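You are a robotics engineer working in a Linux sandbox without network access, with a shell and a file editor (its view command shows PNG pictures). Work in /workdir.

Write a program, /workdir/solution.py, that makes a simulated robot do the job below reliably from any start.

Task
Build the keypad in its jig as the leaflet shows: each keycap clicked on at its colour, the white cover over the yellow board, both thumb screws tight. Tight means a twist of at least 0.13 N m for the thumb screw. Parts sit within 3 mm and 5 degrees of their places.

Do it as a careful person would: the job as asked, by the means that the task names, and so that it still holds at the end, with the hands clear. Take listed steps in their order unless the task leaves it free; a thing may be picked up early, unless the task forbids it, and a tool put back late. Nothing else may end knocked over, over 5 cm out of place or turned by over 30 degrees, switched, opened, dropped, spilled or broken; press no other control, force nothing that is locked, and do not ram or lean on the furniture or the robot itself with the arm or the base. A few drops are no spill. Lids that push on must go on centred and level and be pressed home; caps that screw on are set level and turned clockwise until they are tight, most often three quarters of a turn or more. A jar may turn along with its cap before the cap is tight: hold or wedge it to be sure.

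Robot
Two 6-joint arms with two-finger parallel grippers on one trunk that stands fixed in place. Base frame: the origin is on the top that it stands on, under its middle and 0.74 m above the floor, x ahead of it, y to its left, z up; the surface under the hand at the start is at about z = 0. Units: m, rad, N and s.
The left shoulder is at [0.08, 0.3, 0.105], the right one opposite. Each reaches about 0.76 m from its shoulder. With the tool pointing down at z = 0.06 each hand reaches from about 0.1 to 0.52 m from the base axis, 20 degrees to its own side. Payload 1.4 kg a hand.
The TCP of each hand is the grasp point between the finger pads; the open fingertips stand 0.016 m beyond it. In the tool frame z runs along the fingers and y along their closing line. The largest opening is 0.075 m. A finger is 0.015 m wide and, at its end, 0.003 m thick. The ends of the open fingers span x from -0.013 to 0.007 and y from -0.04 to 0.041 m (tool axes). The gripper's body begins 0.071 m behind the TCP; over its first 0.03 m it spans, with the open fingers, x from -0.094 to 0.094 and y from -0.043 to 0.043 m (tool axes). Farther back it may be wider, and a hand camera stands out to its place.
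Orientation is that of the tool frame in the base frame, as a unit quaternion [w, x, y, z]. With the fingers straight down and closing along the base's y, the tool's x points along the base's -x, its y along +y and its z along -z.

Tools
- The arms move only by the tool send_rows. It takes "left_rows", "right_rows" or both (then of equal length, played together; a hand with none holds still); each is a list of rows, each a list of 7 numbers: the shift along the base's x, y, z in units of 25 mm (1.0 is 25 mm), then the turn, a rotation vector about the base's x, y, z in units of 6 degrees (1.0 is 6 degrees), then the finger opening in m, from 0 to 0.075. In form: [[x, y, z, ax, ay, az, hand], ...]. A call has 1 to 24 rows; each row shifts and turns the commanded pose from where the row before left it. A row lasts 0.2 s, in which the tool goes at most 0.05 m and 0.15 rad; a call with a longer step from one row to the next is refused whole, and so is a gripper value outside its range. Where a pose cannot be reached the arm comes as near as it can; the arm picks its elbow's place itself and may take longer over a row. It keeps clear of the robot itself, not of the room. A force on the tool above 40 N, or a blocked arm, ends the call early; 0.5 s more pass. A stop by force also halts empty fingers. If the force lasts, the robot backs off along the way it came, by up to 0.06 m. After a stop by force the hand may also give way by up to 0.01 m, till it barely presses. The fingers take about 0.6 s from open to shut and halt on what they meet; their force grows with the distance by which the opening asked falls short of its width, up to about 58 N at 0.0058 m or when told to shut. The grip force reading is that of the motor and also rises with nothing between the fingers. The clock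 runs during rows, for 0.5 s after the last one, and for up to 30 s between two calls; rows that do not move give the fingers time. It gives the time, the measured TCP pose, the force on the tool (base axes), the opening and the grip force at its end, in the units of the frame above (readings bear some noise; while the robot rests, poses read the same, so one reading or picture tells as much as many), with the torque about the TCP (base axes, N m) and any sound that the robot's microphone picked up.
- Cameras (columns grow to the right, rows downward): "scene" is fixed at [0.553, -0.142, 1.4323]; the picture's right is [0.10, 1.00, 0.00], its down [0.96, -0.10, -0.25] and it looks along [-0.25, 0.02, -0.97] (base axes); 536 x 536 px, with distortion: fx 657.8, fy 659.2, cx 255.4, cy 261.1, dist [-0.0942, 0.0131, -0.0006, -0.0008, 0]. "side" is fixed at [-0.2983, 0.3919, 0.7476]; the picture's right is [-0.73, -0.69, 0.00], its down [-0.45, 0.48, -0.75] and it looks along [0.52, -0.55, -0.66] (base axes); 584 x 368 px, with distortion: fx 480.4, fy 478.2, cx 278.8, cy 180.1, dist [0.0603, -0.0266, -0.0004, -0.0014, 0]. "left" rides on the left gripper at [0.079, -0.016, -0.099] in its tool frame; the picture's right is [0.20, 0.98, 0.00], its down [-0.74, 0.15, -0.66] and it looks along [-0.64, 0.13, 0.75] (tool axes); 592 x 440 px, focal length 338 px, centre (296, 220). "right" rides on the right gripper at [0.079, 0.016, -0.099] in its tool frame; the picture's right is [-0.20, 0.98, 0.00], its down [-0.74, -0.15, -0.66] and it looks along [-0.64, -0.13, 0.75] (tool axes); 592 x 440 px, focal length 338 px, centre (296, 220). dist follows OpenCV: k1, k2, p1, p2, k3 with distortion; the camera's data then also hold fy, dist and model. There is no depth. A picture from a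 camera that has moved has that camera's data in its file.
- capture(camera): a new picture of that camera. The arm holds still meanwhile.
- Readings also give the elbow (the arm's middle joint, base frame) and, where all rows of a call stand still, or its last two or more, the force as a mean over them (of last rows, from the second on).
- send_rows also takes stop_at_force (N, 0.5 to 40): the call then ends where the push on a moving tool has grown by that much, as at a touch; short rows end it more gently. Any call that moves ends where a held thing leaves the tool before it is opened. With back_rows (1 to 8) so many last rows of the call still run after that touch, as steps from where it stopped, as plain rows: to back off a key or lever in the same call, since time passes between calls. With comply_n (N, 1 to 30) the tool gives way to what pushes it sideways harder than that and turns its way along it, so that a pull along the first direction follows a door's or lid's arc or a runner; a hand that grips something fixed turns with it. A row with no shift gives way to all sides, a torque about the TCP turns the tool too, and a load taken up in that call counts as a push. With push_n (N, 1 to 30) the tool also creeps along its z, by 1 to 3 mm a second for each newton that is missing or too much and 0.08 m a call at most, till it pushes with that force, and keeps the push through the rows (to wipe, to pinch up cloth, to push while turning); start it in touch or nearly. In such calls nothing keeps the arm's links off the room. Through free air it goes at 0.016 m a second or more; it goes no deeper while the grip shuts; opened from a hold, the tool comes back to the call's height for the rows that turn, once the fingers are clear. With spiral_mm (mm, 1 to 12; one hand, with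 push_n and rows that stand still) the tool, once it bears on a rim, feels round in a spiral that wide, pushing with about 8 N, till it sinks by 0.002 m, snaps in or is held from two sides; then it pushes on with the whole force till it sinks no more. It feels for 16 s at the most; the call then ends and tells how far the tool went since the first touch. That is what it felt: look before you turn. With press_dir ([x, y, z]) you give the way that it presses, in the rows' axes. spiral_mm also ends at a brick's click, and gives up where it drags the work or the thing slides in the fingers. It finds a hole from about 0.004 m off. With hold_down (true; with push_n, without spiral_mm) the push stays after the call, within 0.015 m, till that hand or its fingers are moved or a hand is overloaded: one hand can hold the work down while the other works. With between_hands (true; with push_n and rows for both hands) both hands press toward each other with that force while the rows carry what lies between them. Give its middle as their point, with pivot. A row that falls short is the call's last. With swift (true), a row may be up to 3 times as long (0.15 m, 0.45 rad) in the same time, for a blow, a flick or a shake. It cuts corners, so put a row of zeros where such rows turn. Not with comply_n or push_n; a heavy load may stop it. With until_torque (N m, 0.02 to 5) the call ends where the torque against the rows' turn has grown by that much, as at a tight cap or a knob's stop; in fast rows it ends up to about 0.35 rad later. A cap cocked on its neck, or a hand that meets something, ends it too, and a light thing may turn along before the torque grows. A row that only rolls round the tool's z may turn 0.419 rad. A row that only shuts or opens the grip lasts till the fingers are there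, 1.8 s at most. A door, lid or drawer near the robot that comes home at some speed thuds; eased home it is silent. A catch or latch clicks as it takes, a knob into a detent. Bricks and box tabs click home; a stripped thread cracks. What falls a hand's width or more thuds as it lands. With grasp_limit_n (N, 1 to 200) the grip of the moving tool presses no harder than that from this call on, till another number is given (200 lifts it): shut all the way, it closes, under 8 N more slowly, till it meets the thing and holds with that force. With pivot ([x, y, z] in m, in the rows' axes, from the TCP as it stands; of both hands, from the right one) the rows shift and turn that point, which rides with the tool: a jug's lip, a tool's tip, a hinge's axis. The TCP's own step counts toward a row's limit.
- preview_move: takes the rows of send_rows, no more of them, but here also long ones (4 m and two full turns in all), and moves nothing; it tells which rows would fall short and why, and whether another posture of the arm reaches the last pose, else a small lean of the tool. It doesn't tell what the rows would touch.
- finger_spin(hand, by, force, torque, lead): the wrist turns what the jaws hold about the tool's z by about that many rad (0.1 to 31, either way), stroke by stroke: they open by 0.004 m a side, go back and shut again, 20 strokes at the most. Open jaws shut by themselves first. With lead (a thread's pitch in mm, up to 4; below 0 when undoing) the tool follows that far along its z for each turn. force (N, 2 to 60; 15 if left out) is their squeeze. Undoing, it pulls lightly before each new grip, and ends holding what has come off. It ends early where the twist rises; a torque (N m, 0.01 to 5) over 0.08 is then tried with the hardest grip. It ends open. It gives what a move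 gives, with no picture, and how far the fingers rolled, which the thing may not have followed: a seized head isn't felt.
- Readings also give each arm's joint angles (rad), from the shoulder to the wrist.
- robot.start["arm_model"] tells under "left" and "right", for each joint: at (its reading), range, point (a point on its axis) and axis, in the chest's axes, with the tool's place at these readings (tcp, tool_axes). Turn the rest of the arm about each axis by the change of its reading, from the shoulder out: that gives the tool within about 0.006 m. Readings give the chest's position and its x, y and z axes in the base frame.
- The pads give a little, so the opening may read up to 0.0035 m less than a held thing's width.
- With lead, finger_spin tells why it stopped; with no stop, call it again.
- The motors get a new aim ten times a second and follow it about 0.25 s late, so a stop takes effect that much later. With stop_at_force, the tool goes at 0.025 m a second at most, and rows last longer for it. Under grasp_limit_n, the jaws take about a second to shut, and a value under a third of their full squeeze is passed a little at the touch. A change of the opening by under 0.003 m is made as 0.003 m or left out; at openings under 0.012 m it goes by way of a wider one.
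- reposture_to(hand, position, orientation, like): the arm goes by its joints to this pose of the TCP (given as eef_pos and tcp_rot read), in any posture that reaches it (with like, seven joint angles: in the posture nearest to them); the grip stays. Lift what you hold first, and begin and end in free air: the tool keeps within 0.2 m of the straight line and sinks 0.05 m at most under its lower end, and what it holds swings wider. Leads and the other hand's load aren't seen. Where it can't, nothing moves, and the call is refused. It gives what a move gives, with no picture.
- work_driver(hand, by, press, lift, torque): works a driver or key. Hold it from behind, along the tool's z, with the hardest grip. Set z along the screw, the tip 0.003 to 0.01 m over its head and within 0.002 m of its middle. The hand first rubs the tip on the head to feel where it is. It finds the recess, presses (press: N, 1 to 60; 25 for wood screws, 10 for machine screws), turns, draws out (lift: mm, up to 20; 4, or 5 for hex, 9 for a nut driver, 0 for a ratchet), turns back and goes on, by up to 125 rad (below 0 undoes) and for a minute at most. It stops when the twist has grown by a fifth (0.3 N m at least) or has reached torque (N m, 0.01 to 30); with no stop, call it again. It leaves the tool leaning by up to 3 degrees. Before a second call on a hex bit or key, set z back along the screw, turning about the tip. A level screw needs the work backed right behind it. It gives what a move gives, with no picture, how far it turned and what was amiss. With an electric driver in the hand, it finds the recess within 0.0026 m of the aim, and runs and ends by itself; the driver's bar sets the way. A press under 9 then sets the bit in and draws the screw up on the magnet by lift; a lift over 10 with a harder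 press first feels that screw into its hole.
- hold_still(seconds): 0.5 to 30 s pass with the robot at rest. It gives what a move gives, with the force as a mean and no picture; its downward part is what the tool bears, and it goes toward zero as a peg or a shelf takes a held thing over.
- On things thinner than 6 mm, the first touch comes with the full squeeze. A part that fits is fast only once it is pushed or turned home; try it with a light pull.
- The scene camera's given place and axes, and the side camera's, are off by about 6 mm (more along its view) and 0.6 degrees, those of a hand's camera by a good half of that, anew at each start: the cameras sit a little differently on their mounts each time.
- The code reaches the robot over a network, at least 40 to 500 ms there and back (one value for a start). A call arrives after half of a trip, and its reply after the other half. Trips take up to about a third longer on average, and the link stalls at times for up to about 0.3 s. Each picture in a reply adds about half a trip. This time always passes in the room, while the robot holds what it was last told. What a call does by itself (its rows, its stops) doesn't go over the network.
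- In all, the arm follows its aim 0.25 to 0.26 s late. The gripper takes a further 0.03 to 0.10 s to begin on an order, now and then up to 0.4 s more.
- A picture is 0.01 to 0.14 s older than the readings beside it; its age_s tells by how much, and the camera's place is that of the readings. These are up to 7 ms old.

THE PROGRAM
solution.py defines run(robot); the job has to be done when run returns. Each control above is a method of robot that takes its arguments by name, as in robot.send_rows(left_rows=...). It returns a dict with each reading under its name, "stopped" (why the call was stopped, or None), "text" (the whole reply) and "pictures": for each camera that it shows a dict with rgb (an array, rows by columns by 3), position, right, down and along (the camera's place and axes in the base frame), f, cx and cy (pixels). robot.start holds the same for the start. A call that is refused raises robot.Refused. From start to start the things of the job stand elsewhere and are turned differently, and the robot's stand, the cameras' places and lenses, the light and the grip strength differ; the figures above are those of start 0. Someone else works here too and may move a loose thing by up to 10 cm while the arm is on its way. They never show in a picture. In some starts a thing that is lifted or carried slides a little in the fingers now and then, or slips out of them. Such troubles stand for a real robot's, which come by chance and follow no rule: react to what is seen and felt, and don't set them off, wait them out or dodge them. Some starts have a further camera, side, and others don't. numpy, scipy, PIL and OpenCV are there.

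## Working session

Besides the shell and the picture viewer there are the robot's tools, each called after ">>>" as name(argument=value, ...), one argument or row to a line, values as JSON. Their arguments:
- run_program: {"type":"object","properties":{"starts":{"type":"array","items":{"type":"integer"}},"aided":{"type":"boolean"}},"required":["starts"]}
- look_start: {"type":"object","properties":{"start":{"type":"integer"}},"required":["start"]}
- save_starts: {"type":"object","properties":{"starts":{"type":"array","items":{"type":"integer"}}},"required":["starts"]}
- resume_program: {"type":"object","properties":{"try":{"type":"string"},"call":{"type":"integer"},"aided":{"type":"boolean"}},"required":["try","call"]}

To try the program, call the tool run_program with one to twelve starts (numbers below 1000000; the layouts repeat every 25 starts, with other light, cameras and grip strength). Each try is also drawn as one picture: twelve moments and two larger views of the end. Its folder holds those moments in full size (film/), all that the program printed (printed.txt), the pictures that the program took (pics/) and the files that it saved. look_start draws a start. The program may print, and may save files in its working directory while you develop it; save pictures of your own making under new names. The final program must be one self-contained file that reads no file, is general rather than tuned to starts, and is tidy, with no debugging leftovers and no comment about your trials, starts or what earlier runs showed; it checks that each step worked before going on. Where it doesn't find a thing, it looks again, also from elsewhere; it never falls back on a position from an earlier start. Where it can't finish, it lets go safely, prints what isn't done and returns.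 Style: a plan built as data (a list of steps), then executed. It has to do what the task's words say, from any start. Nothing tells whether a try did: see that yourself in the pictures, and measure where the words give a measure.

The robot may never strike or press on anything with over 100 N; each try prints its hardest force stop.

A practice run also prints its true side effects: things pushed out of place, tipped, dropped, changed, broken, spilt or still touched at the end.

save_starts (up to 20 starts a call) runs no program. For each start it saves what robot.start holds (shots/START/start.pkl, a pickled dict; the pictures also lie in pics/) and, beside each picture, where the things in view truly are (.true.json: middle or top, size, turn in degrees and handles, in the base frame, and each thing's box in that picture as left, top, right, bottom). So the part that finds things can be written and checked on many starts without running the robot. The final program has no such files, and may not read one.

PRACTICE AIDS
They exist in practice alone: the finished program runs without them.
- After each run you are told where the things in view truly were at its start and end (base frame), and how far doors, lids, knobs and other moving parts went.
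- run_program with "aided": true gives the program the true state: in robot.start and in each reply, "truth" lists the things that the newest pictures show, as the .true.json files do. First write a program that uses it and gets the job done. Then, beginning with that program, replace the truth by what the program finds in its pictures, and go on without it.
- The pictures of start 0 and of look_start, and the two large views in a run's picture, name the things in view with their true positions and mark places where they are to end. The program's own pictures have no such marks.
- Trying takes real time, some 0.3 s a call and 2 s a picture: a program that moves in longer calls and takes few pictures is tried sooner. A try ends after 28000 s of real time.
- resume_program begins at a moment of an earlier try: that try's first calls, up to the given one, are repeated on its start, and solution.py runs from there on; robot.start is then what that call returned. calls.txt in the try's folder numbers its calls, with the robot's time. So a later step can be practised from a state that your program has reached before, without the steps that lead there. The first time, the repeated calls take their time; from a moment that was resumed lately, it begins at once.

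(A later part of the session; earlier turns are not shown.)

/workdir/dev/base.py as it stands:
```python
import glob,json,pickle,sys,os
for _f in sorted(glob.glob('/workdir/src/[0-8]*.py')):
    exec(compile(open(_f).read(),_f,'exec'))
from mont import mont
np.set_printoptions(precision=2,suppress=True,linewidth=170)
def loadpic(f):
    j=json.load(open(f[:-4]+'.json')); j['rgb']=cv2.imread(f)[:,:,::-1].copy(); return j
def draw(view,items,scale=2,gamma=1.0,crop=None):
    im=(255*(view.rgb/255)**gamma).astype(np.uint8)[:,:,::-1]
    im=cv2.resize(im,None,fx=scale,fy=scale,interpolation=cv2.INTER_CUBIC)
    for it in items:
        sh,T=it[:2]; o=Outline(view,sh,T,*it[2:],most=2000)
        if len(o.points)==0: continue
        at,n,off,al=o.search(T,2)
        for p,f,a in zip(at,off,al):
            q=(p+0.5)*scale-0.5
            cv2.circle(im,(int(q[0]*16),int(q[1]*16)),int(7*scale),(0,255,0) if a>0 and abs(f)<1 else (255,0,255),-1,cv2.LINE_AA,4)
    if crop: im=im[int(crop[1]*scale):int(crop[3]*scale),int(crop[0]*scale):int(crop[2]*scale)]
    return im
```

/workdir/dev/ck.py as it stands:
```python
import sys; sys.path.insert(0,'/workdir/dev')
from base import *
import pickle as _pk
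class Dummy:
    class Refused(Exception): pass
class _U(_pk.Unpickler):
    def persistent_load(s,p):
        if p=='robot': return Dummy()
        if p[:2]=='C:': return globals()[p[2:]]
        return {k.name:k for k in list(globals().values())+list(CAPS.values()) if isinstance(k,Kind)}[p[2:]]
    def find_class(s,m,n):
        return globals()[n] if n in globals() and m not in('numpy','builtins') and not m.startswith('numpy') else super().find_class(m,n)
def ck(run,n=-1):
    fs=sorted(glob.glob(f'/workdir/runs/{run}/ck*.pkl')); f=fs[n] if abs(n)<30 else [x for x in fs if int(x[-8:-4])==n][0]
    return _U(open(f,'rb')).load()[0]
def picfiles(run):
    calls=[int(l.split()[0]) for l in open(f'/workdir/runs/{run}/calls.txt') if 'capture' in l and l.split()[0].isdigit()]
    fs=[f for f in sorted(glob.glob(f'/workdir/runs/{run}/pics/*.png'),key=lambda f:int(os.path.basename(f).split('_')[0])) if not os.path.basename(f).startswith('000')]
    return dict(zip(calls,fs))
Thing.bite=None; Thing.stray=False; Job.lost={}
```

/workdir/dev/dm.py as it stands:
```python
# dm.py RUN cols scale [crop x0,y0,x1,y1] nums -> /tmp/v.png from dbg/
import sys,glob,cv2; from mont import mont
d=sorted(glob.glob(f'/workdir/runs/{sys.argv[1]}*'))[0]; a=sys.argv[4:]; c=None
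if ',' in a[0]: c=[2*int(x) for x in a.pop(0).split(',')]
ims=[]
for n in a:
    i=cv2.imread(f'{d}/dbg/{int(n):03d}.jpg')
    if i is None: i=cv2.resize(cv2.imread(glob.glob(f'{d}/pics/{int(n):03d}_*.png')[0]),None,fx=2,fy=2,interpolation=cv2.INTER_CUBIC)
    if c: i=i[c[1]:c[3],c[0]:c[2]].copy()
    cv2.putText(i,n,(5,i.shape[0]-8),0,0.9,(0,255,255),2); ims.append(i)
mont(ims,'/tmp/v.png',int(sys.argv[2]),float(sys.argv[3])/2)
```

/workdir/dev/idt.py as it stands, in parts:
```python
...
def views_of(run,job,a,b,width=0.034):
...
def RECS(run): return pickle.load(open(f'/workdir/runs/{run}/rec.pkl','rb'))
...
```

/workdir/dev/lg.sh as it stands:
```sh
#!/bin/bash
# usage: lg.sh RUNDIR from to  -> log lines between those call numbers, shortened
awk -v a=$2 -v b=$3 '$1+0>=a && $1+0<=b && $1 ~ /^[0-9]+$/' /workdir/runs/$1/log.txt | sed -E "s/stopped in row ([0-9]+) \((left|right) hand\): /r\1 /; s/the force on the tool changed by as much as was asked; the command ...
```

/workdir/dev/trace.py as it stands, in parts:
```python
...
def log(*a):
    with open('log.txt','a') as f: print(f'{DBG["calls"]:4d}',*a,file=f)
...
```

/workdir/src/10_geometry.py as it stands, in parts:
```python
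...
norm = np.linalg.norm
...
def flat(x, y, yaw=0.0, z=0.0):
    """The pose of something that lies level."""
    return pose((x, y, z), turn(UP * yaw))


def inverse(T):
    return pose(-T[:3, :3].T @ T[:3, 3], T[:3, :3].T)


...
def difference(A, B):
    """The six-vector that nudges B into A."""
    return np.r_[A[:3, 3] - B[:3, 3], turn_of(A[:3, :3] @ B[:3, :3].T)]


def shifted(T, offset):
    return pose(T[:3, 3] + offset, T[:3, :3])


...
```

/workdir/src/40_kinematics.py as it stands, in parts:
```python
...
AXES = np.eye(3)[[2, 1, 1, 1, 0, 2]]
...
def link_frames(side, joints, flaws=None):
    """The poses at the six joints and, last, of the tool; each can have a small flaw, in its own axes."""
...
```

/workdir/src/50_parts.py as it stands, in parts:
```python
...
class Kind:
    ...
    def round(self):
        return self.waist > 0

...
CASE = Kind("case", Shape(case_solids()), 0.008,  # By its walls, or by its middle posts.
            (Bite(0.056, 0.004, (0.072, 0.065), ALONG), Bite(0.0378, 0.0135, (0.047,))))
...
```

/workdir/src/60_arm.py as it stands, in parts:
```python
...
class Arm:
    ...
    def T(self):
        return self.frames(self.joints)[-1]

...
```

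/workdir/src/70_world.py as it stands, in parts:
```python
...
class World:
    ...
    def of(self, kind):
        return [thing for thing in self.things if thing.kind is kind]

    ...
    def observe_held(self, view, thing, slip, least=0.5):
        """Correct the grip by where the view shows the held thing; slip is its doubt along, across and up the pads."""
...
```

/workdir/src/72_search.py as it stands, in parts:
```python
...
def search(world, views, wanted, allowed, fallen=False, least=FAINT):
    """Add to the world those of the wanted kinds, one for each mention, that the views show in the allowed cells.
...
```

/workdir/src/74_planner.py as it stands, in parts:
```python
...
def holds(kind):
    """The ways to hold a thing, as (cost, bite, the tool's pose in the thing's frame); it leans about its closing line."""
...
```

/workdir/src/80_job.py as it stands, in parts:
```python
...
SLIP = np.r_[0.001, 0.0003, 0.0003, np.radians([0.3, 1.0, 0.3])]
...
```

```bash
cd /workdir; grep -n "STEP\|TROUBLE" runs/043_start317/log.txt | head -22; n=$(grep "STEP click on a green" runs/043_start317/log.txt | sed -n 1p | awk '{print $1}'); dev/lg.sh 043_start317 $n $((n+95)) 200 | head -100
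```

```text
1:   0 STEP check the cameras
3:   0 STEP find the jig
5:  23 STEP find the parts
10:  23 STEP set the case into the jig
29:  50 STEP set the board onto its pins
47:  73 STEP click on a red keycap
61:  91 STEP click on a red keycap
75: 112 STEP click on a green keycap
89: 129 STEP click on a green keycap
159: 208 TROUBLE the green keycap does not go home
169: 232 TROUBLE the green keycap is not where it was
268: 388 TROUBLE the green keycap does not go home
343: 482 TROUBLE the green keycap does not go home
421: 582 TROUBLE the green keycap does not go home
499: 682 TROUBLE the green keycap does not go home
 112 CK cpu 2 clock 201.0
 112 STEP click on a green keycap
 112 pick green keycap [289.3 -78.6 0.0 yaw 0.0 tilt 0.0] left bite 0.015 cost 0.1 lean -0
 115 look jig 0.76 board 0.86 screw 0.92 thumb 0.95 green 1.00 [288.9 -78.5 0.0 yaw 15.0 tilt 0.0] TRUE [291.0 -80.0 0.0 yaw 49.0 tilt 0.0] 0
 117 lowered [-0.8 0.2 -0.3][ 0.2 0.3 -0.1] [-0.8 0.5 1.9]
 118 shut 0.0138
 120 look green* 1.00 jig 0.76 board 0.86 screw 0.92 thumb 0.80 thumb 1.00 [289.2 -78.2 43.6 yaw 15.0 tilt 0.2] TRUE [291.0 -80.0 43.0 yaw 49.0 tilt 0.0] 0
 120 grip [-1.6 -0.2 -2.4][ 0.3 -0.2 -0.1] 0.0138
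 120 put green keycap [266.8 164.6 31.9 yaw -89.4 tilt 0.0] 0.0048 cost 0.9 tool x [-0.27, 0.96, 0.0]
 123 look green* 0.78 jig 0.94 board 0.83 off [-1.4 0.1 24.4][0.2 0.2 0. ] TRUE [-1.5 0. 25.4] tilt 1,0
 125 look green* 0.80 jig 0.97 board 0.83 off [0. 0.2 7.4][0.3 0.3 0. ] TRUE [0.5 0. 8.4] tilt 1,0
 126 {'stopped': "r13 FORCE", 'heard': 'snap'}
 127 contact [ 0.1 0.1 -1. ][-0.1 -0.1 0. ] [ 0. -0.6 2.1]
 127 SEATED green keycap 0.0048
 129 CK cpu 2 clock 229.5
 129 STEP click on a green keycap
 129 pick green keycap [79.6 -4.2 -0.0 yaw -0.0 tilt 0.0] right bite 0.015 cost 3.0 lean 28
 134 look green 1.00 [79.2 -5.4 -0.0 yaw 15.0 tilt 0.0] TRUE [83.0 -4.0 0.0 yaw -177.0 tilt 0.0] 0
 136 look green 1.00 [78.8 -5.4 -0.0 yaw 15.0 tilt 0.0] TRUE [83.0 -4.0 0.0 yaw -177.0 tilt 0.0] 0
 138 lowered [-1.2 -1. -0.8][-0.2 -0.2 -0.1] [-0.7 -0.2 0.3]
 139 shut 0.0136
 141 look green* 1.00 [79.6 -5.4 40.6 yaw 15.0 tilt 0.3] TRUE [83.0 -5.0 40.0 yaw -177.0 tilt 0.0] 0
 141 grip [-1.8 0.8 -2.4][-0.1 -0.3 -0.3] 0.0136
 141 put green keycap [291.8 164.9 31.8 yaw -89.4 tilt 0.0] 0.0048 cost 2.5 tool x [0.88, 0.0, 0.47]
 147 look green* 0.00 green* 0.00 jig 0.83 board 0.93 off [-1.3 2.6 14.6][-0.1 1.2 0. ] TRUE [-0.5 2. 17.4] tilt 0,0
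 149 look green* 0.00 green* 0.00 jig 0.83 board 0.92 off [-0.4 -0. 5.7][ 0.1 0.6 -0. ] TRUE [-0.5 0. 9.4] tilt 1,0
 150 lowered [ 4.5 -1.7 12.6][ 0.1 -2.5 -0.3] [-4.4 -1.5 11.4]
 151 contact [ 6.3 -1.8 -0.6][ 0.2 -3.1 0. ] [-2.4 0.1 2.9]
 151 MISSED green keycap 0.0048
 153 look green* 0.00 green* 0.00 jig 0.83 board 0.69 off [ 0.9 -0.5 6.5][-0.6 -0.3 -0. ] TRUE [ 2.2 -0.2 5.4] tilt 1,2
 154 lowered [ 5.6 -0.7 18.6][-0.4 -4.1 0.1] [-6.7 -2.8 16. ]
 155 contact [ 7.9 -0.3 2.1][-0.4 -5. -0. ] [-1.5 -2.8 1.6]
 155 MISSED green keycap 0.0048
 157 look green* 0.00 green* 0.00 jig 0.79 board 0.09 off [-0.3 0.2 7.2][ 0. -0.1 0. ] TRUE [ 4.2 -0.2 3.4] tilt 1,7
 158 lowered [ 7.2 -0.4 19.4][-0.2 -5.4 -0.4] [-6. -0.1 16.4]
 159 contact [ 9.1 -0.1 2.2][-0.1 -6.1 -0. ] [-2.9 0.6 4. ]
 159 MISSED green keycap 0.0048
 161 look green* 0.00 green* 0.00 jig 0.82 board 0.06 off [-0.2 1. 8.2][ 0. 0. -0.] TRUE [ 6.2 -0.2 3.4] tilt 1,11
 162 lowered [ 9.2 -0. 15.5][ 0.3 -4.6 -0.6] [-1.5 -1.3 10.4]
 163 contact [12.6 0.3 -2.1][ 0.4 -5.3 0. ] [-0.4 1.2 2.4]
 163 MISSED green keycap 0.0048
 165 look green* 0.00 green* 0.00 jig 0.79 board 0.05 off [ 1.4 -1.2 6.4][-0.3 -0. 0. ] TRUE [11.2 -1.9 -0.6] tilt 1,10
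 166 lowered [ 7.1 1.5 15.1][ 0.2 -3.9 -0.2] [-2.2 -1.7 13.4]
 167 contact [ 9.5 0.6 -2.3][ 0.2 -4.6 0. ] [-2. 1.2 3.7]
 167 MISSED green keycap 0.0048
 169 look green* 0.00 green* 0.00 jig 0.82 board 0.02 off [0.4 1.3 9.2][ 0. -0.7 0. ] TRUE [11.7 -1.6 -2.6] tilt 2,11
 170 lowered [ 6.6 0.5 15.5][ 0.4 -3.8 -0.3] [-2.5 -1.7 12.7]
 171 contact [ 9.1 1.7 -2.1][ 0.5 -4.9 0. ] [-0.7 2.2 3.5]
 171 MISSED green keycap 0.0048
 173 look green* 0.00 green* 0.00 jig 0.79 board 0.07 off [0.9 0.7 7. ][-0.2 -0.3 -0. ] TRUE [ 16. -0.4 -10.6] tilt 1,15
 174 lowered [ 7.8 -0.1 18.2][ 0.3 -4.4 -0.4] [-3. -1.5 13. ]
 175 contact [10.2 0.3 1.1][ 0.4 -5.5 0. ] [ 0.1 -2. 2.6]
 175 MISSED green keycap 0.0048
 177 look green* 0.00 green* 0.00 jig 0.84 board 0.04 off [ 0.6 -0.1 8. ][ 0.3 -0.3 0. ] TRUE [15.7 -1.6 -8.6] tilt 1,12
 178 lowered [ 8.4 -0.3 18.8][ 0.4 -4.5 -0.7] [-0.7 -1.5 13. ]
 179 contact [8.2 0. 1.6][ 0.5 -5.4 0. ] [-0.4 -1. 2.7]
 179 MISSED green keycap 0.0048
 181 look green* 0.67 jig 0.80 board 0.05 off [-0.5 -0.4 8.2][-0.1 -0.3 -0. ] TRUE [18. -0.4 -7.6] tilt 1,0
 182 lowered [ 5.4 -1.3 17.5][ 0.1 -3.2 -0.2] [-6.1 -1.5 16.8]
 183 contact [ 8.8 -1. 0.3][ 0.2 -4. 0. ] [-1.8 0.1 4.8]
 183 MISSED green keycap 0.0048
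 185 look green* 0.00 green* 0.00 jig 0.79 board 0.06 off [-0.5 1. 10.2][ 0.3 0.1 -0. ] TRUE [10.7 -1.6 -5.6] tilt 1,33
 186 lowered [ 6.4 0.8 23. ][ 0. -4.4 0.5] [-6.5 -1.8 20.9]
 187 contact [6.7 0.1 7.1][ 0.3 -5.4 0. ] [-1.1 -2.4 4.7]
 187 MISSED green keycap 0.0048
 189 look green* 0.00 green* 0.00 jig 0.77 board 0.03 off [-0.4 0.9 7.1][ 0. 0.2 -0. ] TRUE [ 9. -1.4 -7.6] tilt 1,32
 190 lowered [ 6.4 0.6 21.1][ 0. -4.3 0.3] [-5.7 -2.4 19.1]
 191 contact [8.9 2.5 4.6][ 0.1 -5.1 0. ] [-1.4 0.3 5.8]
 191 MISSED green keycap 0.0048
 193 look green* 0.00 green* 0.00 jig 0.76 board 0.05 off [ 1. -0.4 6.9][ 0.1 -0.3 0. ] TRUE [10. -0.4 -7.6] tilt 1,31
 194 lowered [ 3.6 0.2 21. ][ 0.1 -4. 0. ] [-5.2 -0.2 22. ]
 195 contact [4.1 2.5 4.9][ 0.4 -5.1 0. ] [-2.3 1.9 6.5]
 195 MISSED green keycap 0.0048
 197 look green* 0.00 green* 0.00 jig 0.78 board 0.04 off [ 0.1 -0.7 8.1][-0.1 0.2 0. ] TRUE [10. -1.4 -6.6] tilt 1,33
 198 lowered [ 6.2 -0.2 20.6][ 0.4 -3.9 -0. ] [-5.7 0.4 20.2]
 199 contact [ 8.7 -1.1 3.8][ 0.5 -4.9 0. ] [-1.1 0.2 4.8]
 199 MISSED green keycap 0.0048
 201 look green* 0.00 green* 0.00 jig 0.73 board 0.05 off [ 1. -0.9 5.7][-0.1 -0.5 -0. ] TRUE [ 9.2 -0.2 -7.6] tilt 2,30
 202 lowered [ 4.8 1.2 20.4][ 0.4 -3.1 -0.1] [-4.3 -1.7 19.3]
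 203 contact [ 6.4 -0.7 3.8][ 0.5 -3.8 0. ] [-1. 0.6 5.1]
 203 MISSED green keycap 0.0048
 205 look green* 0.00 green* 0.00 jig 0.79 board 0.05 off [0.2 1.3 8.7][ 0.2 0.3 -0. ] TRUE [10.7 -1.6 -5.6] tilt 1,36
 206 lowered [ 5.1 -0.4 21.5][-0. -4.6 -0.2] [-6.4 -0.6 20.3]
 207 contact [6.8 2.6 5.1][ 0.2 -5.5 0. ] [-2. -1.5 1.8]
 207 MISSED green keycap 0.0048
```

```bash
cd /workdir/dev; python3 dm.py 043_start317 2 0.7 141 147 149 153
```

```text
(no output)
```

View /tmp/v.png

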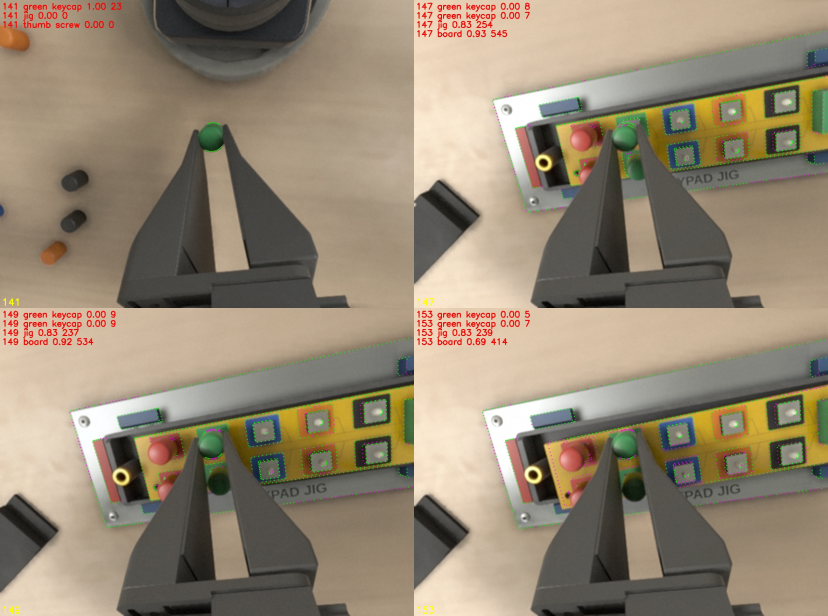

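```bash
cd /workdir/dev; cat > an6.py <<'E'
exec(open('/workdir/dev/idt.py').read().split("KINDS=")[0])
np.set_printoptions(precision=3,suppress=True,linewidth=200)
import glob
def jac(side,q):
    F=link_frames(side,q); p=F[-1][:3,3]
    ax=[f[:3,:3]@a for f,a in zip(F,AXES)]
    return np.array([np.r_[np.cross(a,p-f[:3,3]),a] for a,f in zip(ax,F)]).T
X=[];Y=[];tag=[]
for f in sorted(glob.glob('/workdir/runs/04[03]*/rec.pkl'))+sorted(glob.glob('/workdir/runs/035*/rec.pkl')):
    run=f.split('/')[-2]
    for r in RECS(run):
        if r['o'] and norm(r['F'])>5 and abs(r['aim']-r['q']).max()>0.01:
            X.append(r['aim']-r['q']); Y.append(-jac(r['side'],r['q']).T@np.r_[r['F'],r['M']]); tag.append((run,r['call'],r['side']))
X,Y=np.array(X),np.array(Y); print(len(X),Counter(t[0] for t in tag))
for i in range(6):
    k=X[:,i]@Y[:,i]/(X[:,i]@X[:,i]); print(i,'k',round(k,1),'res',(Y[:,i]-k*X[:,i]).std().round(3),'range',X[:,i].min().round(3),X[:,i].max().round(3))
for n in range(0,len(X),max(1,len(X)//14)): print(tag[n],X[n],Y[n])
E
python3 an6.py
```

```text
50 Counter({'043_start317': 19, '040_start211': 4, '040_start215': 4, '043_start302': 3, '043_start309': 3, '035_start161': 3, '043_start305': 2, '035_start165': 2, '040_start212': 1, '040_start220': 1, '040_start224': 1, '043_start222': 1, '043_start224': 1, '043_start303': 1, '043_start313': 1, '043_start321': 1, '035_start162': 1, '035_start169': 1})
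0 k 319.5 res 0.687 range -0.007 0.006
1 k 337.3 res 2.336 range -0.01 0.032
2 k 177.2 res 2.087 range -0.011 0.04
3 k -4.5 res 0.333 range -0.044 0.005
4 k 15.7 res 0.146 range -0.094 0.041
5 k 2.2 res 0.057 range -0.016 0.019
('040_start211', 146, 'right') [ 0.002  0.012  0.011 -0.027  0.011  0.016] [ 1.282  5.548  3.272  0.296  0.271 -0.074]
('040_start211', 251, 'right') [-0.     0.029 -0.011 -0.    -0.005  0.013] [-0.208  7.161  4.232  0.122  0.177  0.003]
('040_start215', 244, 'right') [ 0.001  0.018  0.007 -0.02   0.009  0.007] [-0.514  7.078  4.126  0.465  0.018  0.005]
('040_start220', 303, 'right') [ 0.003  0.003  0.026 -0.024  0.008 -0.002] [-0.013  5.954  3.141 -0.104  0.161 -0.058]
('043_start224', 161, 'right') [ 0.005  0.025 -0.006 -0.015  0.025 -0.003] [ 2.417  5.342  2.289 -0.425  0.515  0.101]
('043_start302', 241, 'right') [ 0.001  0.014  0.011 -0.018 -0.003  0.01 ] [ 0.699  4.462  2.076 -0.646 -0.163  0.13 ]
('043_start305', 238, 'right') [ 0.004  0.004  0.026 -0.038  0.028  0.001] [ 1.752  6.293  3.577  0.088  0.421 -0.056]
('043_start309', 322, 'right') [-0.002  0.015  0.009 -0.015 -0.001  0.   ] [-0.08   5.831  2.964 -0.198  0.2   -0.032]
('043_start317', 154, 'right') [-0.005  0.023  0.013 -0.023 -0.078 -0.004] [-2.524  7.501  3.647 -0.211 -1.257 -0.017]
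('043_start317', 166, 'right') [-0.     0.013  0.014 -0.008 -0.066  0.004] [-0.734  6.377  3.38   0.123 -1.233  0.03 ]
('043_start317', 178, 'right') [ 0.     0.021  0.007 -0.004 -0.09   0.004] [ 0.025  5.992  3.156 -0.006 -1.394  0.063]
('043_start317', 190, 'right') [-0.005  0.027  0.01  -0.01  -0.07   0.002] [-2.071  8.746  4.357 -0.263 -1.073  0.008]
('043_start317', 202, 'right') [-0.003  0.024  0.018 -0.019 -0.068  0.006] [-1.533  8.758  4.547 -0.157 -1.266  0.055]
('043_start317', 428, 'left') [-0.002  0.013  0.012 -0.026 -0.001  0.001] [-0.55   5.415  5.197  0.119 -0.311  0.072]
('043_start321', 327, 'left') [ 0.002 -0.01   0.011 -0.014 -0.     0.013] [ 0.218  0.977  1.513  1.197 -0.084  0.057]
('035_start161', 256, 'right') [ 0.002  0.015  0.013 -0.025 -0.007 -0.013] [ 0.496  6.947  4.175  0.199 -0.001 -0.002]
('035_start165', 267, 'right') [ 0.002  0.017  0.015 -0.02  -0.007  0.003] [-0.388  8.326  4.916  0.404 -0.174  0.025]
```

```bash
cd /workdir/dev; cat > an7.py <<'E'
import re,glob,sys,numpy as np,collections
S=collections.defaultdict(list)
for f in sorted(glob.glob('/workdir/runs/0[34]*/log.txt')):
    r=int(f.split('/')[-2][:3])
    if r<34 or r in (36,37,38,39,41,42): continue
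    cur=None
    for l in open(f):
        m=re.search(r' put (?:\w+ )?(keycap|case|board|cover|screw) .*\] (0\.00[1-9]\d*) cost .* tool x \[(.*)\]',l)
        if m: cur=dict(kind=m[1],lean=round(np.degrees(np.arcsin(float(m[3].split(',')[2])))/9),c=[],run=f.split('/')[-2][2:]+':'+l.split()[0]); S[cur['kind'],cur['lean']].append(cur); continue
        if ' put ' in l or ' pick ' in l: cur=None
        m=re.search(r'contact \[([^\]]*)\]\[([^\]]*)\]',l)
        if m and cur: cur['c'].append(np.array((m[1]+' '+m[2]).split(),float))
for k in sorted(S):
    v=[c for c in S[k] if c['c']]; lat=np.array([np.hypot(*c['c'][0][:2]) for c in v]); n=np.array([len(c['c']) for c in v])
    print(k[0],k[1]*9,'n',len(v),'pecks',np.bincount(n)[1:].tolist(),'lateral med %.1f max %.1f'%(np.median(lat),lat.max()),[c['run'] for c in v if len(c['c'])>3][:6])
E
python3 an7.py
```

```text
board -18 n 8 pecks [7, 1] lateral med 0.8 max 1.5 []
board 0 n 33 pecks [26, 0, 0, 0, 0, 1, 0, 0, 0, 0, 0, 0, 6] lateral med 0.7 max 2.5 ['0_start222:67', '0_start222:163', '0_start222:260', '0_start222:357', '0_start222:456', '0_start222:553']
board 9 n 6 pecks [5, 0, 1] lateral med 1.3 max 1.8 []
case -18 n 1 pecks [1] lateral med 1.6 max 1.6 []
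case 0 n 33 pecks [29, 1, 0, 0, 1, 0, 0, 0, 0, 0, 1, 0, 0, 1] lateral med 0.8 max 2.4 ['5_start143:72', '0_start224:31', '3_start321:31']
case 9 n 8 pecks [7, 0, 1] lateral med 2.1 max 3.1 []
cover -18 n 10 pecks [9, 0, 0, 0, 0, 0, 0, 0, 0, 0, 0, 0, 1] lateral med 1.1 max 1.4 ['0_start200:251']
cover -9 n 11 pecks [10, 0, 0, 0, 0, 0, 0, 0, 0, 0, 0, 0, 1] lateral med 0.7 max 14.0 ['0_start224:329']
cover 0 n 15 pecks [15] lateral med 0.9 max 1.3 []
cover 9 n 3 pecks [3] lateral med 0.6 max 1.4 []
keycap -18 n 41 pecks [38, 3] lateral med 1.4 max 3.4 []
keycap -9 n 41 pecks [41] lateral med 0.8 max 1.8 []
keycap 0 n 270 pecks [266, 0, 0, 0, 0, 0, 0, 0, 0, 0, 0, 0, 0, 0, 4] lateral med 0.7 max 2.2 ['3_start317:320', '3_start317:416', '3_start317:510', '3_start317:610']
keycap 9 n 33 pecks [33] lateral med 1.1 max 4.0 []
keycap 18 n 7 pecks [7] lateral med 1.9 max 2.2 []
keycap 27 n 5 pecks [3, 0, 0, 0, 1, 0, 0, 0, 0, 0, 0, 0, 0, 0, 1] lateral med 3.6 max 6.6 ['4_start117:215', '3_start317:141']
keycap 36 n 1 pecks [0, 1] lateral med 3.2 max 3.2 []
screw -36 n 1 pecks [0, 1] lateral med 2.0 max 2.0 []
screw -27 n 4 pecks [1, 1, 0, 2] lateral med 1.2 max 2.4 ['0_start215:352', '3_start303:361']
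screw -18 n 9 pecks [7, 2] lateral med 1.6 max 2.2 []
screw -9 n 9 pecks [6, 2, 0, 0, 0, 0, 1] lateral med 1.2 max 1.9 ['5_start169:370']
screw 0 n 42 pecks [39, 2, 1] lateral med 1.0 max 2.4 []
screw 9 n 2 pecks [2] lateral med 0.8 max 0.9 []
screw 18 n 4 pecks [4] lateral med 0.5 max 0.7 []
screw 27 n 1 pecks [1] lateral med 1.1 max 1.1 []
```

```bash
cd /workdir; n=$(grep "put board" runs/043_start310/log.txt | sed -n 1p | awk '{print $1}'); dev/lg.sh 043_start310 $((n-25)) $((n+42)) 190 | grep -v stopped | head -64; echo; dev/lg.sh 043_start321 23 70 170 | grep -v stopped| head -48
```

```text
 37 look case* 0.91 jig 0.99 off [-1.8 -0.6 36.1][-0.3 0.5 -0.4]
 39 look case* 0.93 jig 0.95 off [-1. -1.5 24. ][-0.3 0.2 0.2]
 41 look case* 0.90 jig 1.00 off [ 0. -0.4 10.1][-0.1 0.5 0.2]
 43 contact [-0.2 2.4 1. ][1. 0.3 0.1] [ 0.1 -0.3 1.5]
 44 look case* 0.91 jig 0.97 off [0.3 2.2 1. ][-0.2 0.4 0. ]
 44 SEATED case 0.008
 47 look jig 0.95 case 0.84 off [0.5 2. 1.2][-0.2 -0. 0. ]
 47 CK cpu 2 clock 97.7
 47 STEP set the board onto its pins
 47 pick board [255.0 183.1 13.0 yaw -65.3 tilt 0.0] left bite 0.046 cost 2.2 lean -20
 52 look cover 0.84 board 0.86 [255.1 182.4 13.0 yaw -65.3 tilt 0.0] TRUE [262.0 185.0 13.0 yaw -65.0 tilt 0.0] 0
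 54 lowered [-2.1 -0.4 0.1][-0.4 0. -0.2] [-0.7 1.4 1.2]
 56 shut 0.0449
 58 look board* 0.85 cover 0.98 [255.1 182.8 51.3 yaw -65.4 tilt 0.3] TRUE [262.0 185.0 51.0 yaw -65.0 tilt 0.0] 0
 58 grip [ 0.6 0.4 -0.8][-0.2 0.1 -0.3] 0.0449
 58 put board [325.7 -131.8 26.0 yaw -90.5 tilt 0.0] 0.0055 cost 2.0 tool x [0.01, 0.94, -0.34]
 61 look board* 0.87 jig 0.82 off [-1. 1. 32.6][ 0.2 -0.3 -0.1] TRUE [ 0. 2.5 31.5] tilt 1,0
 63 look board* 0.86 jig 0.94 off [-1.8 3.3 20.1][ 1. 0.3 -0.1] TRUE [-1. 3.5 18.5] tilt 1,0
 65 look board* 0.88 jig 0.94 off [-3.6 6.5 10.3][2. 0.4 0.1] TRUE [-3. 5.5 8.5] tilt 2,0
 67 look board* 0.90 jig 0.97 off [-3.3 6.3 10.1][2.1 0.4 0. ] TRUE [-3. 5.5 8.5] tilt 2,0
 69 look board* 0.87 jig 0.96 off [-3.2 5.8 10.2][2.1 0.2 0.2] TRUE [-3. 5.5 8.5] tilt 2,0
 70 TROUBLE the board does not go home
 70 put board [255.3 183.1 13.0 yaw -65.3 tilt 0.0] 0.0 cost 1.1 tool x [-0.38, 0.84, -0.39]
 73 look board* 0.86 cover 0.97 off [ 2.3 0.8 38. ][-0.5 0.2 0.1]
 76 contact [-0.5 -0.4 0.3][-0. 0.2 -0.1] [-0.2 0. 1.8]
 77 look board* 0.83 cover 1.00 off [-0.6 0.2 0.4][ 0. 0.1 -0. ]
 77 SEATED board 0.0
 88 pick board [254.7 183.3 13.0 yaw -65.4 tilt 0.0] left bite 0.046 cost 2.2 lean -20
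 91 look cover 0.88 board 0.84 [254.7 183.0 13.0 yaw -65.2 tilt 0.0] TRUE [262.0 185.0 13.0 yaw -65.0 tilt 0.0] 0
 93 lowered [-1.1 0.1 -0. ][ 0.4 0.3 -0.1] [-0.5 0.2 0.5]
 94 shut 0.0449
 96 look board* 0.85 cover 0.98 [255.7 182.8 51.0 yaw -65.2 tilt 0.2] TRUE [262.0 184.0 50.0 yaw -65.0 tilt 0.0] 0
 96 grip [ 0. 0.2 -0.2][ 0. -0.3 -0.1] 0.0449
 96 put board [325.8 -131.7 26.0 yaw -90.5 tilt 0.0] 0.0055 cost 1.8 tool x [0.01, 0.94, -0.34]
 99 look board* 0.89 jig 0.90 off [-1.3 -0.8 33.5][ 0.2 -0.2 -0.2] TRUE [ 0. -0.5 32.5] tilt 0,0

 23 CK cpu 6 clock 31.4
 23 STEP find the parts
 23 gland 0.034
 23 gland 0.156
 23 STOCK missing [] | case [210.2 113.3 -0.0 yaw 102.8 tilt 0.0] | screw block [454.0 -116.6 -0.0 yaw 102.6 tilt 0.0] | cover [449.1 588.9 0.0 yaw -143.7 tilt 0.0] | boa
 23 CK cpu 19 clock 31.4
 23 STEP set the case into the jig
 23 pick case [210.2 113.3 -0.0 yaw 102.8 tilt 0.0] left bite 0.056 cost 0.0 lean -0
 26 look jig 0.80 case 0.89 [210.2 113.5 0.0 yaw 102.7 tilt 0.0] TRUE [207.4 110.6 0.5 yaw 102.0 tilt 0.0] 0
 28 lowered [-0.6 0.5 -1.4][-0.1 -0. -0. ] [ 0. -0.3 0.1]
 29 shut 0.0554
 31 look case* 0.82 jig 0.89 [209.0 113.7 45.6 yaw 102.6 tilt 0.1] TRUE [206.4 109.6 45.5 yaw 102.0 tilt 0.0] 0
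 31 grip [-0.4 -0.2 -1.6][ 0.2 0.2 -0.1] 0.0554
 31 put case [338.5 174.1 8.0 yaw -89.5 tilt 0.0] 0.008 cost 2.3 tool x [0.01, -1.0, -0.0]
 34 look case* 0.54 jig 0.84 off [-0.2 1.7 34.1][-2.2 0.1 -0.2]
 36 look case* 0.53 jig 0.93 off [-1.1 0.4 23.8][ 0. 0.2 -0.2]
 38 look case* 0.55 jig 0.88 off [-0.6 -2.1 11. ][-0.9 -0.1 -0.1]
 40 look case* 0.55 jig 0.89 off [-0.8 -2.4 10.5][-0.9 -0.1 -0.1]
 42 look case* 0.54 jig 0.86 off [-0.5 -2.1 11.2][-0.5 -0.2 -0.3]
 44 contact [-0.1 -2.1 6.4][-0.7 0.1 -0.1] [-1.4 -0.4 1. ]
 45 look case* 0.52 jig 0.86 off [-0.4 -3.2 6.2][-2.7 0. -0.2]
 45 MISSED case 0.008
 47 look case* 0.57 jig 0.87 off [-0.1 -0.8 11.2][-0.2 0.3 -0.6]
 49 contact [-0.3 -1.3 10.8][-0.2 0.1 -0.6] [-0.7 -0.3 0.1]
 50 look case* 0.52 jig 0.90 off [-0.2 -1. 10.8][-0.4 0. -0.6]
 50 MISSED case 0.008
 52 look case* 0.54 jig 0.91 off [-0.6 1.1 12.9][ 0.3 0.2 -0.2]
 54 contact [-0.5 -0.5 11. ][-0.3 0.2 -0.1] [-0.3 0.8 0.7]
 55 look case* 0.61 jig 0.89 off [-0.5 -0.6 10.8][-0.3 0.2 -0.1]
 55 MISSED case 0.008
 57 look case* 0.58 jig 0.88 off [-0.4 -0.2 11.9][ 0.2 0.2 -0.3]
 59 contact [-0.9 -3. 5.7][-0.3 0.3 -0.1] [-0.4 1.1 0.6]
 60 look case* 0.55 jig 0.90 off [-0.6 -3.7 5.5][-2.2 0.2 -0.2]
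 60 MISSED case 0.008
 62 look case* 0.56 jig 0.91 off [-0.6 -0.3 11.9][-0.1 0.2 -0.1]
 64 contact [-0. 0.5 10.1][ 0.2 -0.1 -0.1] [ 0.3 -0.1 -0.3]
 65 look case* 0.58 jig 0.91 off [-0.3 0.4 10. ][-0. -0.2 -0.1]
 65 MISSED case 0.008
 67 look case* 0.55 jig 0.90 off [-0.2 0.5 10.1][ 0.1 -0.1 -0.1]
 69 contact [-0.4 0.4 10. ][-0. 0.2 -0. ] [-0.8 0.6 0.5]
 70 look case* 0.58 jig 0.89 off [-0.3 0.3 9.8][ 0.1 0.2 -0. ]
 70 MISSED case 0.008
```

```bash
cd /workdir/dev; python3 an2.py 043_start310 59 70;  python3 an2.py 043_start310 97 108; ./lg.sh 043_start310 99 112 170 2>/dev/null || (cd ..; dev/lg.sh 043_start310 99 112 170);  python3 dm.py 043_start321 2 0.7 31 34 42 50
```

```text
60 left 10 {} aim [-0.982  0.858  0.785  1.19   0.197  0.505] q-aim mrad [  1. -28.  47. -33.   3.   8.] mm [-0.3  0.6  1.1]
62 left 2 {} aim [-0.981  0.848  0.848  1.13   0.215  0.506] q-aim mrad [ -0. -16.  31.  -7. -12.   6.] mm [-0.6  4.7 -0.9]
64 left 3 {} aim [-0.982  0.831  0.928  1.054  0.219  0.502] q-aim mrad [  1. -15.  19.  20. -15.   5.] mm [-1.9  8.7  0.8]
66 left 3 {} aim [-0.978  0.818  0.958  1.02   0.23   0.51 ] q-aim mrad [ -0. -14.  14.  31. -18.  -1.] mm [-3.1  9.8  1.3]
68 left 3 {} aim [-0.974  0.805  0.989  0.987  0.242  0.504] q-aim mrad [  0. -26.  32.  21. -17.   1.] mm [-3.8 10.7  2.1]
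70 left 5 {} aim [-0.972  0.815  0.835  1.161  0.234  0.516] q-aim mrad [  0. -24.  37. -28.  -4.  -9.] mm [0.1 0.7 2. ]
98 left 10 {} aim [-0.985  0.86   0.775  1.197  0.194  0.497] q-aim mrad [ -0.  -8.  15. -15.   5.  11.] mm [ 0.  -1.3  0.5]
100 left 2 {} aim [-0.98   0.841  0.837  1.135  0.212  0.505] q-aim mrad [-0.  2.  9.  3. -8.  2.] mm [-0.3  3.  -3.7]
102 left 3 {} aim [-0.983  0.831  0.917  1.062  0.207  0.5  ] q-aim mrad [  1.  12. -14.  19.  -4.   7.] mm [ 0.1  2.3 -2.6]
105 left 15 {'stop_at_force': 9} aim [-0.984  0.833  0.954  1.029  0.209  0.507] q-aim mrad [-1. -3.  4. -3. -3. -0.] mm [0.  0.1 0.3]
107 left 0 {} aim [-0.984  0.833  0.954  1.029  0.209  0.507] q-aim mrad [-1. -3.  4. -2. -3. -1.] mm [-0.1  0.1  0.4]
108 left 5 {} aim [-0.982  0.853  0.782  1.186  0.208  0.511] q-aim mrad [  0. -17.  29. -27.   1.  -3.] mm [ 0.6 -1.   1.3]
 99 look board* 0.89 jig 0.90 off [-1.3 -0.8 33.5][ 0.2 -0.2 -0.2] TRUE [ 0. -0.5 32.5] tilt 0,0
 101 look board* 0.86 jig 0.98 off [-0.4 1.1 23. ][0.3 0.1 0. ] TRUE [ 0. 0.5 21.5] tilt 1,0
 103 look board* 0.84 jig 0.95 off [0.2 0.4 8.5][ 0.4 0.1 -0. ] TRUE [ 1. -0.5 6.5] tilt 1,0
 104 {'stopped': "r15 FORCE"}
 105 contact [-0.3 -1.2 0.6][-0.2 -0.1 -0.1] [-0.3 -0.1 0. ]
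 106 look board* 0.90 jig 0.98 off [ 0.1 -0.8 1. ][ 0.1 -0.2 -0.1] TRUE [ 1. -0.5 -0.5] tilt 0,0
 106 SEATED board 0.0055
 109 look jig 0.97 board 0.90 off [ 0.3 -1. 0.8][-0.1 -0. -0.1] TRUE [ 1. -0.5 -0.5] tilt 0,0
 109 CK cpu 8 clock 190.6
 109 STEP click on a red keycap
 109 pick red keycap [257.0 -272.2 -0.0 yaw -0.0 tilt 0.0] right bite 0.015 cost 0.2 lean -0
```

View /tmp/v.png

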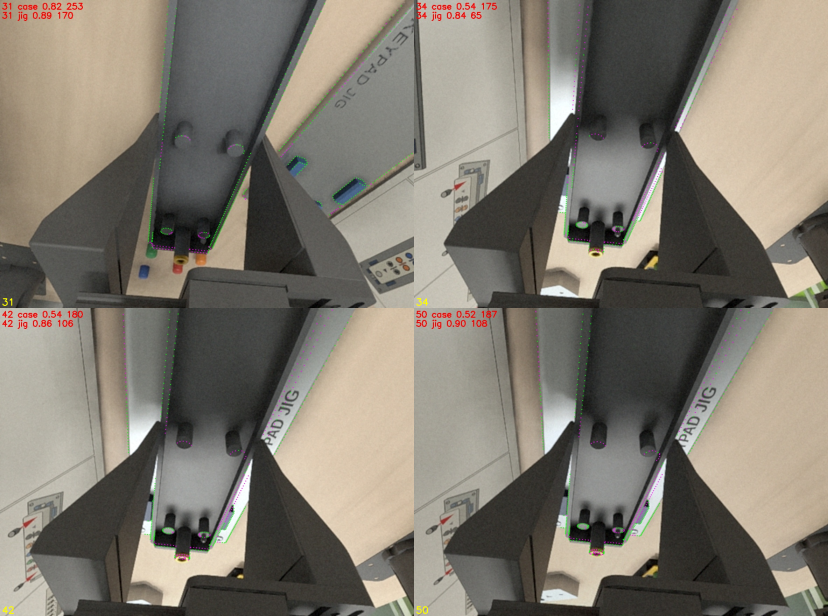

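```bash
cd /workdir/dev; cat idt.py | head -40; ls ../runs/043_start321/pics | head -30 | tr '\n' ' '; ls ../runs/043_start321/*.pkl | head -3
```

```text
exec(open('/workdir/dev/ck.py').read())
import re,time
def views_of(run,job,a,b,width=0.034):
    out=[]
    for c,f in picfiles(run).items():
        if a<c<=b and 'scene' not in f:
            side='left' if 'left' in f else 'right'; arm=job.arms[side=='right']; p=loadpic(f)
            m0=inverse(link_frames(side,REC0(run,side))[-1])
            arm.joints=[r['q'] for r in RECS(run) if r['side']==side and r['call']<=c][-1]; arm.width=width
            out.append(arm.view_of(p))
    return out
@lru_cache(None)
def RECS(run): return pickle.load(open(f'/workdir/runs/{run}/rec.pkl','rb'))
def REC0(run,side): return [r['q0'] for r in RECS(run) if r['side']==side][0]
KINDS={k.name:k for k in [SCREW,*CAPS.values()]}
if __name__=='__main__':
  ims=[]
  for run in sys.argv[1:]:
    L=open(f'/workdir/runs/{run}/log.txt').read().split('\n')
    for i,l in enumerate(L):
        m=re.match(r' *(\d+) TOPPLED (\w+ \w+) (\d+) \[(.*?)\] \[(.*?)\]',l)
        if not m: continue
        ends=[int(x.split()[0]) for x in L[i:] if 'IDENTIFY' in x]
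        if not ends: continue
        end=ends[0]; job=ck(run); w=job.world
        mid=np.array(m[4].split(),float)*MM; axis=np.array(eval(m[5]))
        for t in list(w.things):
            if norm(t.middle[:2]-mid[:2])<0.03 and t.kind.round: w.forget(t)
        t=w.add(KINDS[m[2]],flat(*mid[:2]),doubt(4,.2,.05,.01))
        vs=views_of(run,job,int(m[1]),end); t0=time.time()
        proof=identify(w,vs,t)
        print(run,m[2],len(vs),f'proof {proof:.2f} dot {t.T[:3,2]@axis:.2f} moved',(t.middle-mid)*1e3,f'{time.time()-t0:.1f}s')
        if t.kind is SCREW:
            for v in vs:
                f=w.observe(v,t,np.inf); c=v.pixels(apply(f.T,UP*0.013)); ims.append(draw(v,[(t.kind.shape,f.T)],3,crop=(max(c[0]-40,0),max(c[1]-40,0),c[0]+40,c[1]+40)))
  mont([cv2.resize(i,(240,240)) for i in ims],'/tmp/v.png',6,1.0)
000_left.json 000_left.png 000_right.json 000_right.png 000_scene.json 000_scene.png 000_side.json 000_side.png 005_left.json 005_left.png 008_left.json 008_left.png 010_left.json 010_left.png 012_left.json 012_left.png 015_right.json 015_right.png 017_right.json 017_right.png 019_right.json 019_right.png 022_right.json 022_right.png 024_left.json 024_left.png 027_right.json 027_right.png 028_scene.json 028_scene.png ../runs/043_start321/ck0000.pkl
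../runs/043_start321/ck0023.pkl
../runs/043_start321/ck0115.pkl
```

```bash
cd /workdir/dev; cat ck.py; cat > h1.py <<'E'
exec(open('/workdir/dev/idt.py').read().split("KINDS=")[0])
run='043_start321'; job=ck(run,23) if 'call' in ck.__code__.co_varnames else ck(run); w=job.world
case=w.of(CASE)[0]; arm=job.arms[0]
hold=next(holds(CASE))[2]
for yaw in (0,np.pi):
  for c in (31,34,42):
    v=views_of(run,job,c-1,c,0.0554)[0]
    case.holder=arm; arm.held=case; out=[]
    for dx in (-0.012,-0.008,-0.004,0,0.004,0.008,0.012):
        g0=inverse(flat(0,0,yaw)@hold); case.grip=shifted(g0,(dx,0,-0.0016))
        f=w.observe_held(v,case,SLIP*2,0.1); d=difference(case.grip,g0)
        out.append(f'{f.score:.2f}({d[0]*1e3:.1f},{d[2]*1e3:.1f},{np.degrees(d[4]):.1f})')
    print(yaw,c,*out)
E
python3 h1.py
```

```text
import sys; sys.path.insert(0,'/workdir/dev')
from base import *
import pickle as _pk
class Dummy:
    class Refused(Exception): pass
class _U(_pk.Unpickler):
    def persistent_load(s,p):
        if p=='robot': return Dummy()
        if p[:2]=='C:': return globals()[p[2:]]
        return {k.name:k for k in list(globals().values())+list(CAPS.values()) if isinstance(k,Kind)}[p[2:]]
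    def find_class(s,m,n):
        return globals()[n] if n in globals() and m not in('numpy','builtins') and not m.startswith('numpy') else super().find_class(m,n)
def ck(run,n=-1):
    fs=sorted(glob.glob(f'/workdir/runs/{run}/ck*.pkl')); f=fs[n] if abs(n)<30 else [x for x in fs if int(x[-8:-4])==n][0]
    return _U(open(f,'rb')).load()[0]
def picfiles(run):
    calls=[int(l.split()[0]) for l in open(f'/workdir/runs/{run}/calls.txt') if 'capture' in l and l.split()[0].isdigit()]
    fs=[f for f in sorted(glob.glob(f'/workdir/runs/{run}/pics/*.png'),key=lambda f:int(os.path.basename(f).split('_')[0])) if not os.path.basename(f).startswith('000')]
    return dict(zip(calls,fs))
Thing.bite=None; Thing.stray=False; Job.lost={}
0 31 0.82(-9.0,-1.4,0.3) 0.82(-3.7,-1.4,0.3) 0.84(-1.7,-1.4,0.2) 0.83(-0.1,-1.5,0.2) 0.83(0.3,-1.6,0.2) 0.83(0.8,-1.6,0.2) 0.83(3.0,-1.7,0.1)
0 34 0.41(-8.8,0.4,2.5) 0.48(-3.5,0.3,2.3) 0.61(-3.7,-0.9,-0.6) 0.50(2.9,0.1,1.9) 0.49(3.9,-0.2,1.8) 0.47(4.8,-0.5,1.7) 0.68(10.1,-0.8,-0.7)
0 42 0.00(-12.0,-1.6,0.0) 0.00(-8.0,-1.6,0.0) 0.00(-4.0,-1.6,0.0) 0.00(0.0,-1.6,0.0) 0.96(5.3,-1.7,4.2) 0.81(8.6,-1.8,2.9) 0.65(12.4,-1.9,2.0)
3.141592653589793 31 0.83(-8.1,-1.4,0.3) 0.86(-3.6,-1.3,0.3) 0.84(-1.7,-1.4,0.2) 0.83(-0.1,-1.5,0.2) 0.84(0.3,-1.6,0.2) 0.84(0.8,-1.6,0.2) 0.72(11.7,-1.5,0.2)
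3.141592653589793 34 0.41(-8.8,0.4,2.5) 0.48(-3.5,0.3,2.3) 0.48(-2.5,0.1,2.1) 0.50(2.7,0.1,2.0) 0.49(3.9,-0.2,1.8) 0.47(4.7,-0.4,1.7) 0.68(10.1,-0.8,-0.7)
3.141592653589793 42 0.00(-12.0,-1.6,0.0) 0.00(-8.0,-1.6,0.0) 0.49(-5.1,-1.8,-1.9) 0.00(0.0,-1.6,0.0) 0.00(4.0,-1.6,0.0) 0.81(8.6,-1.8,2.9) 0.68(12.6,-1.9,1.9)
```

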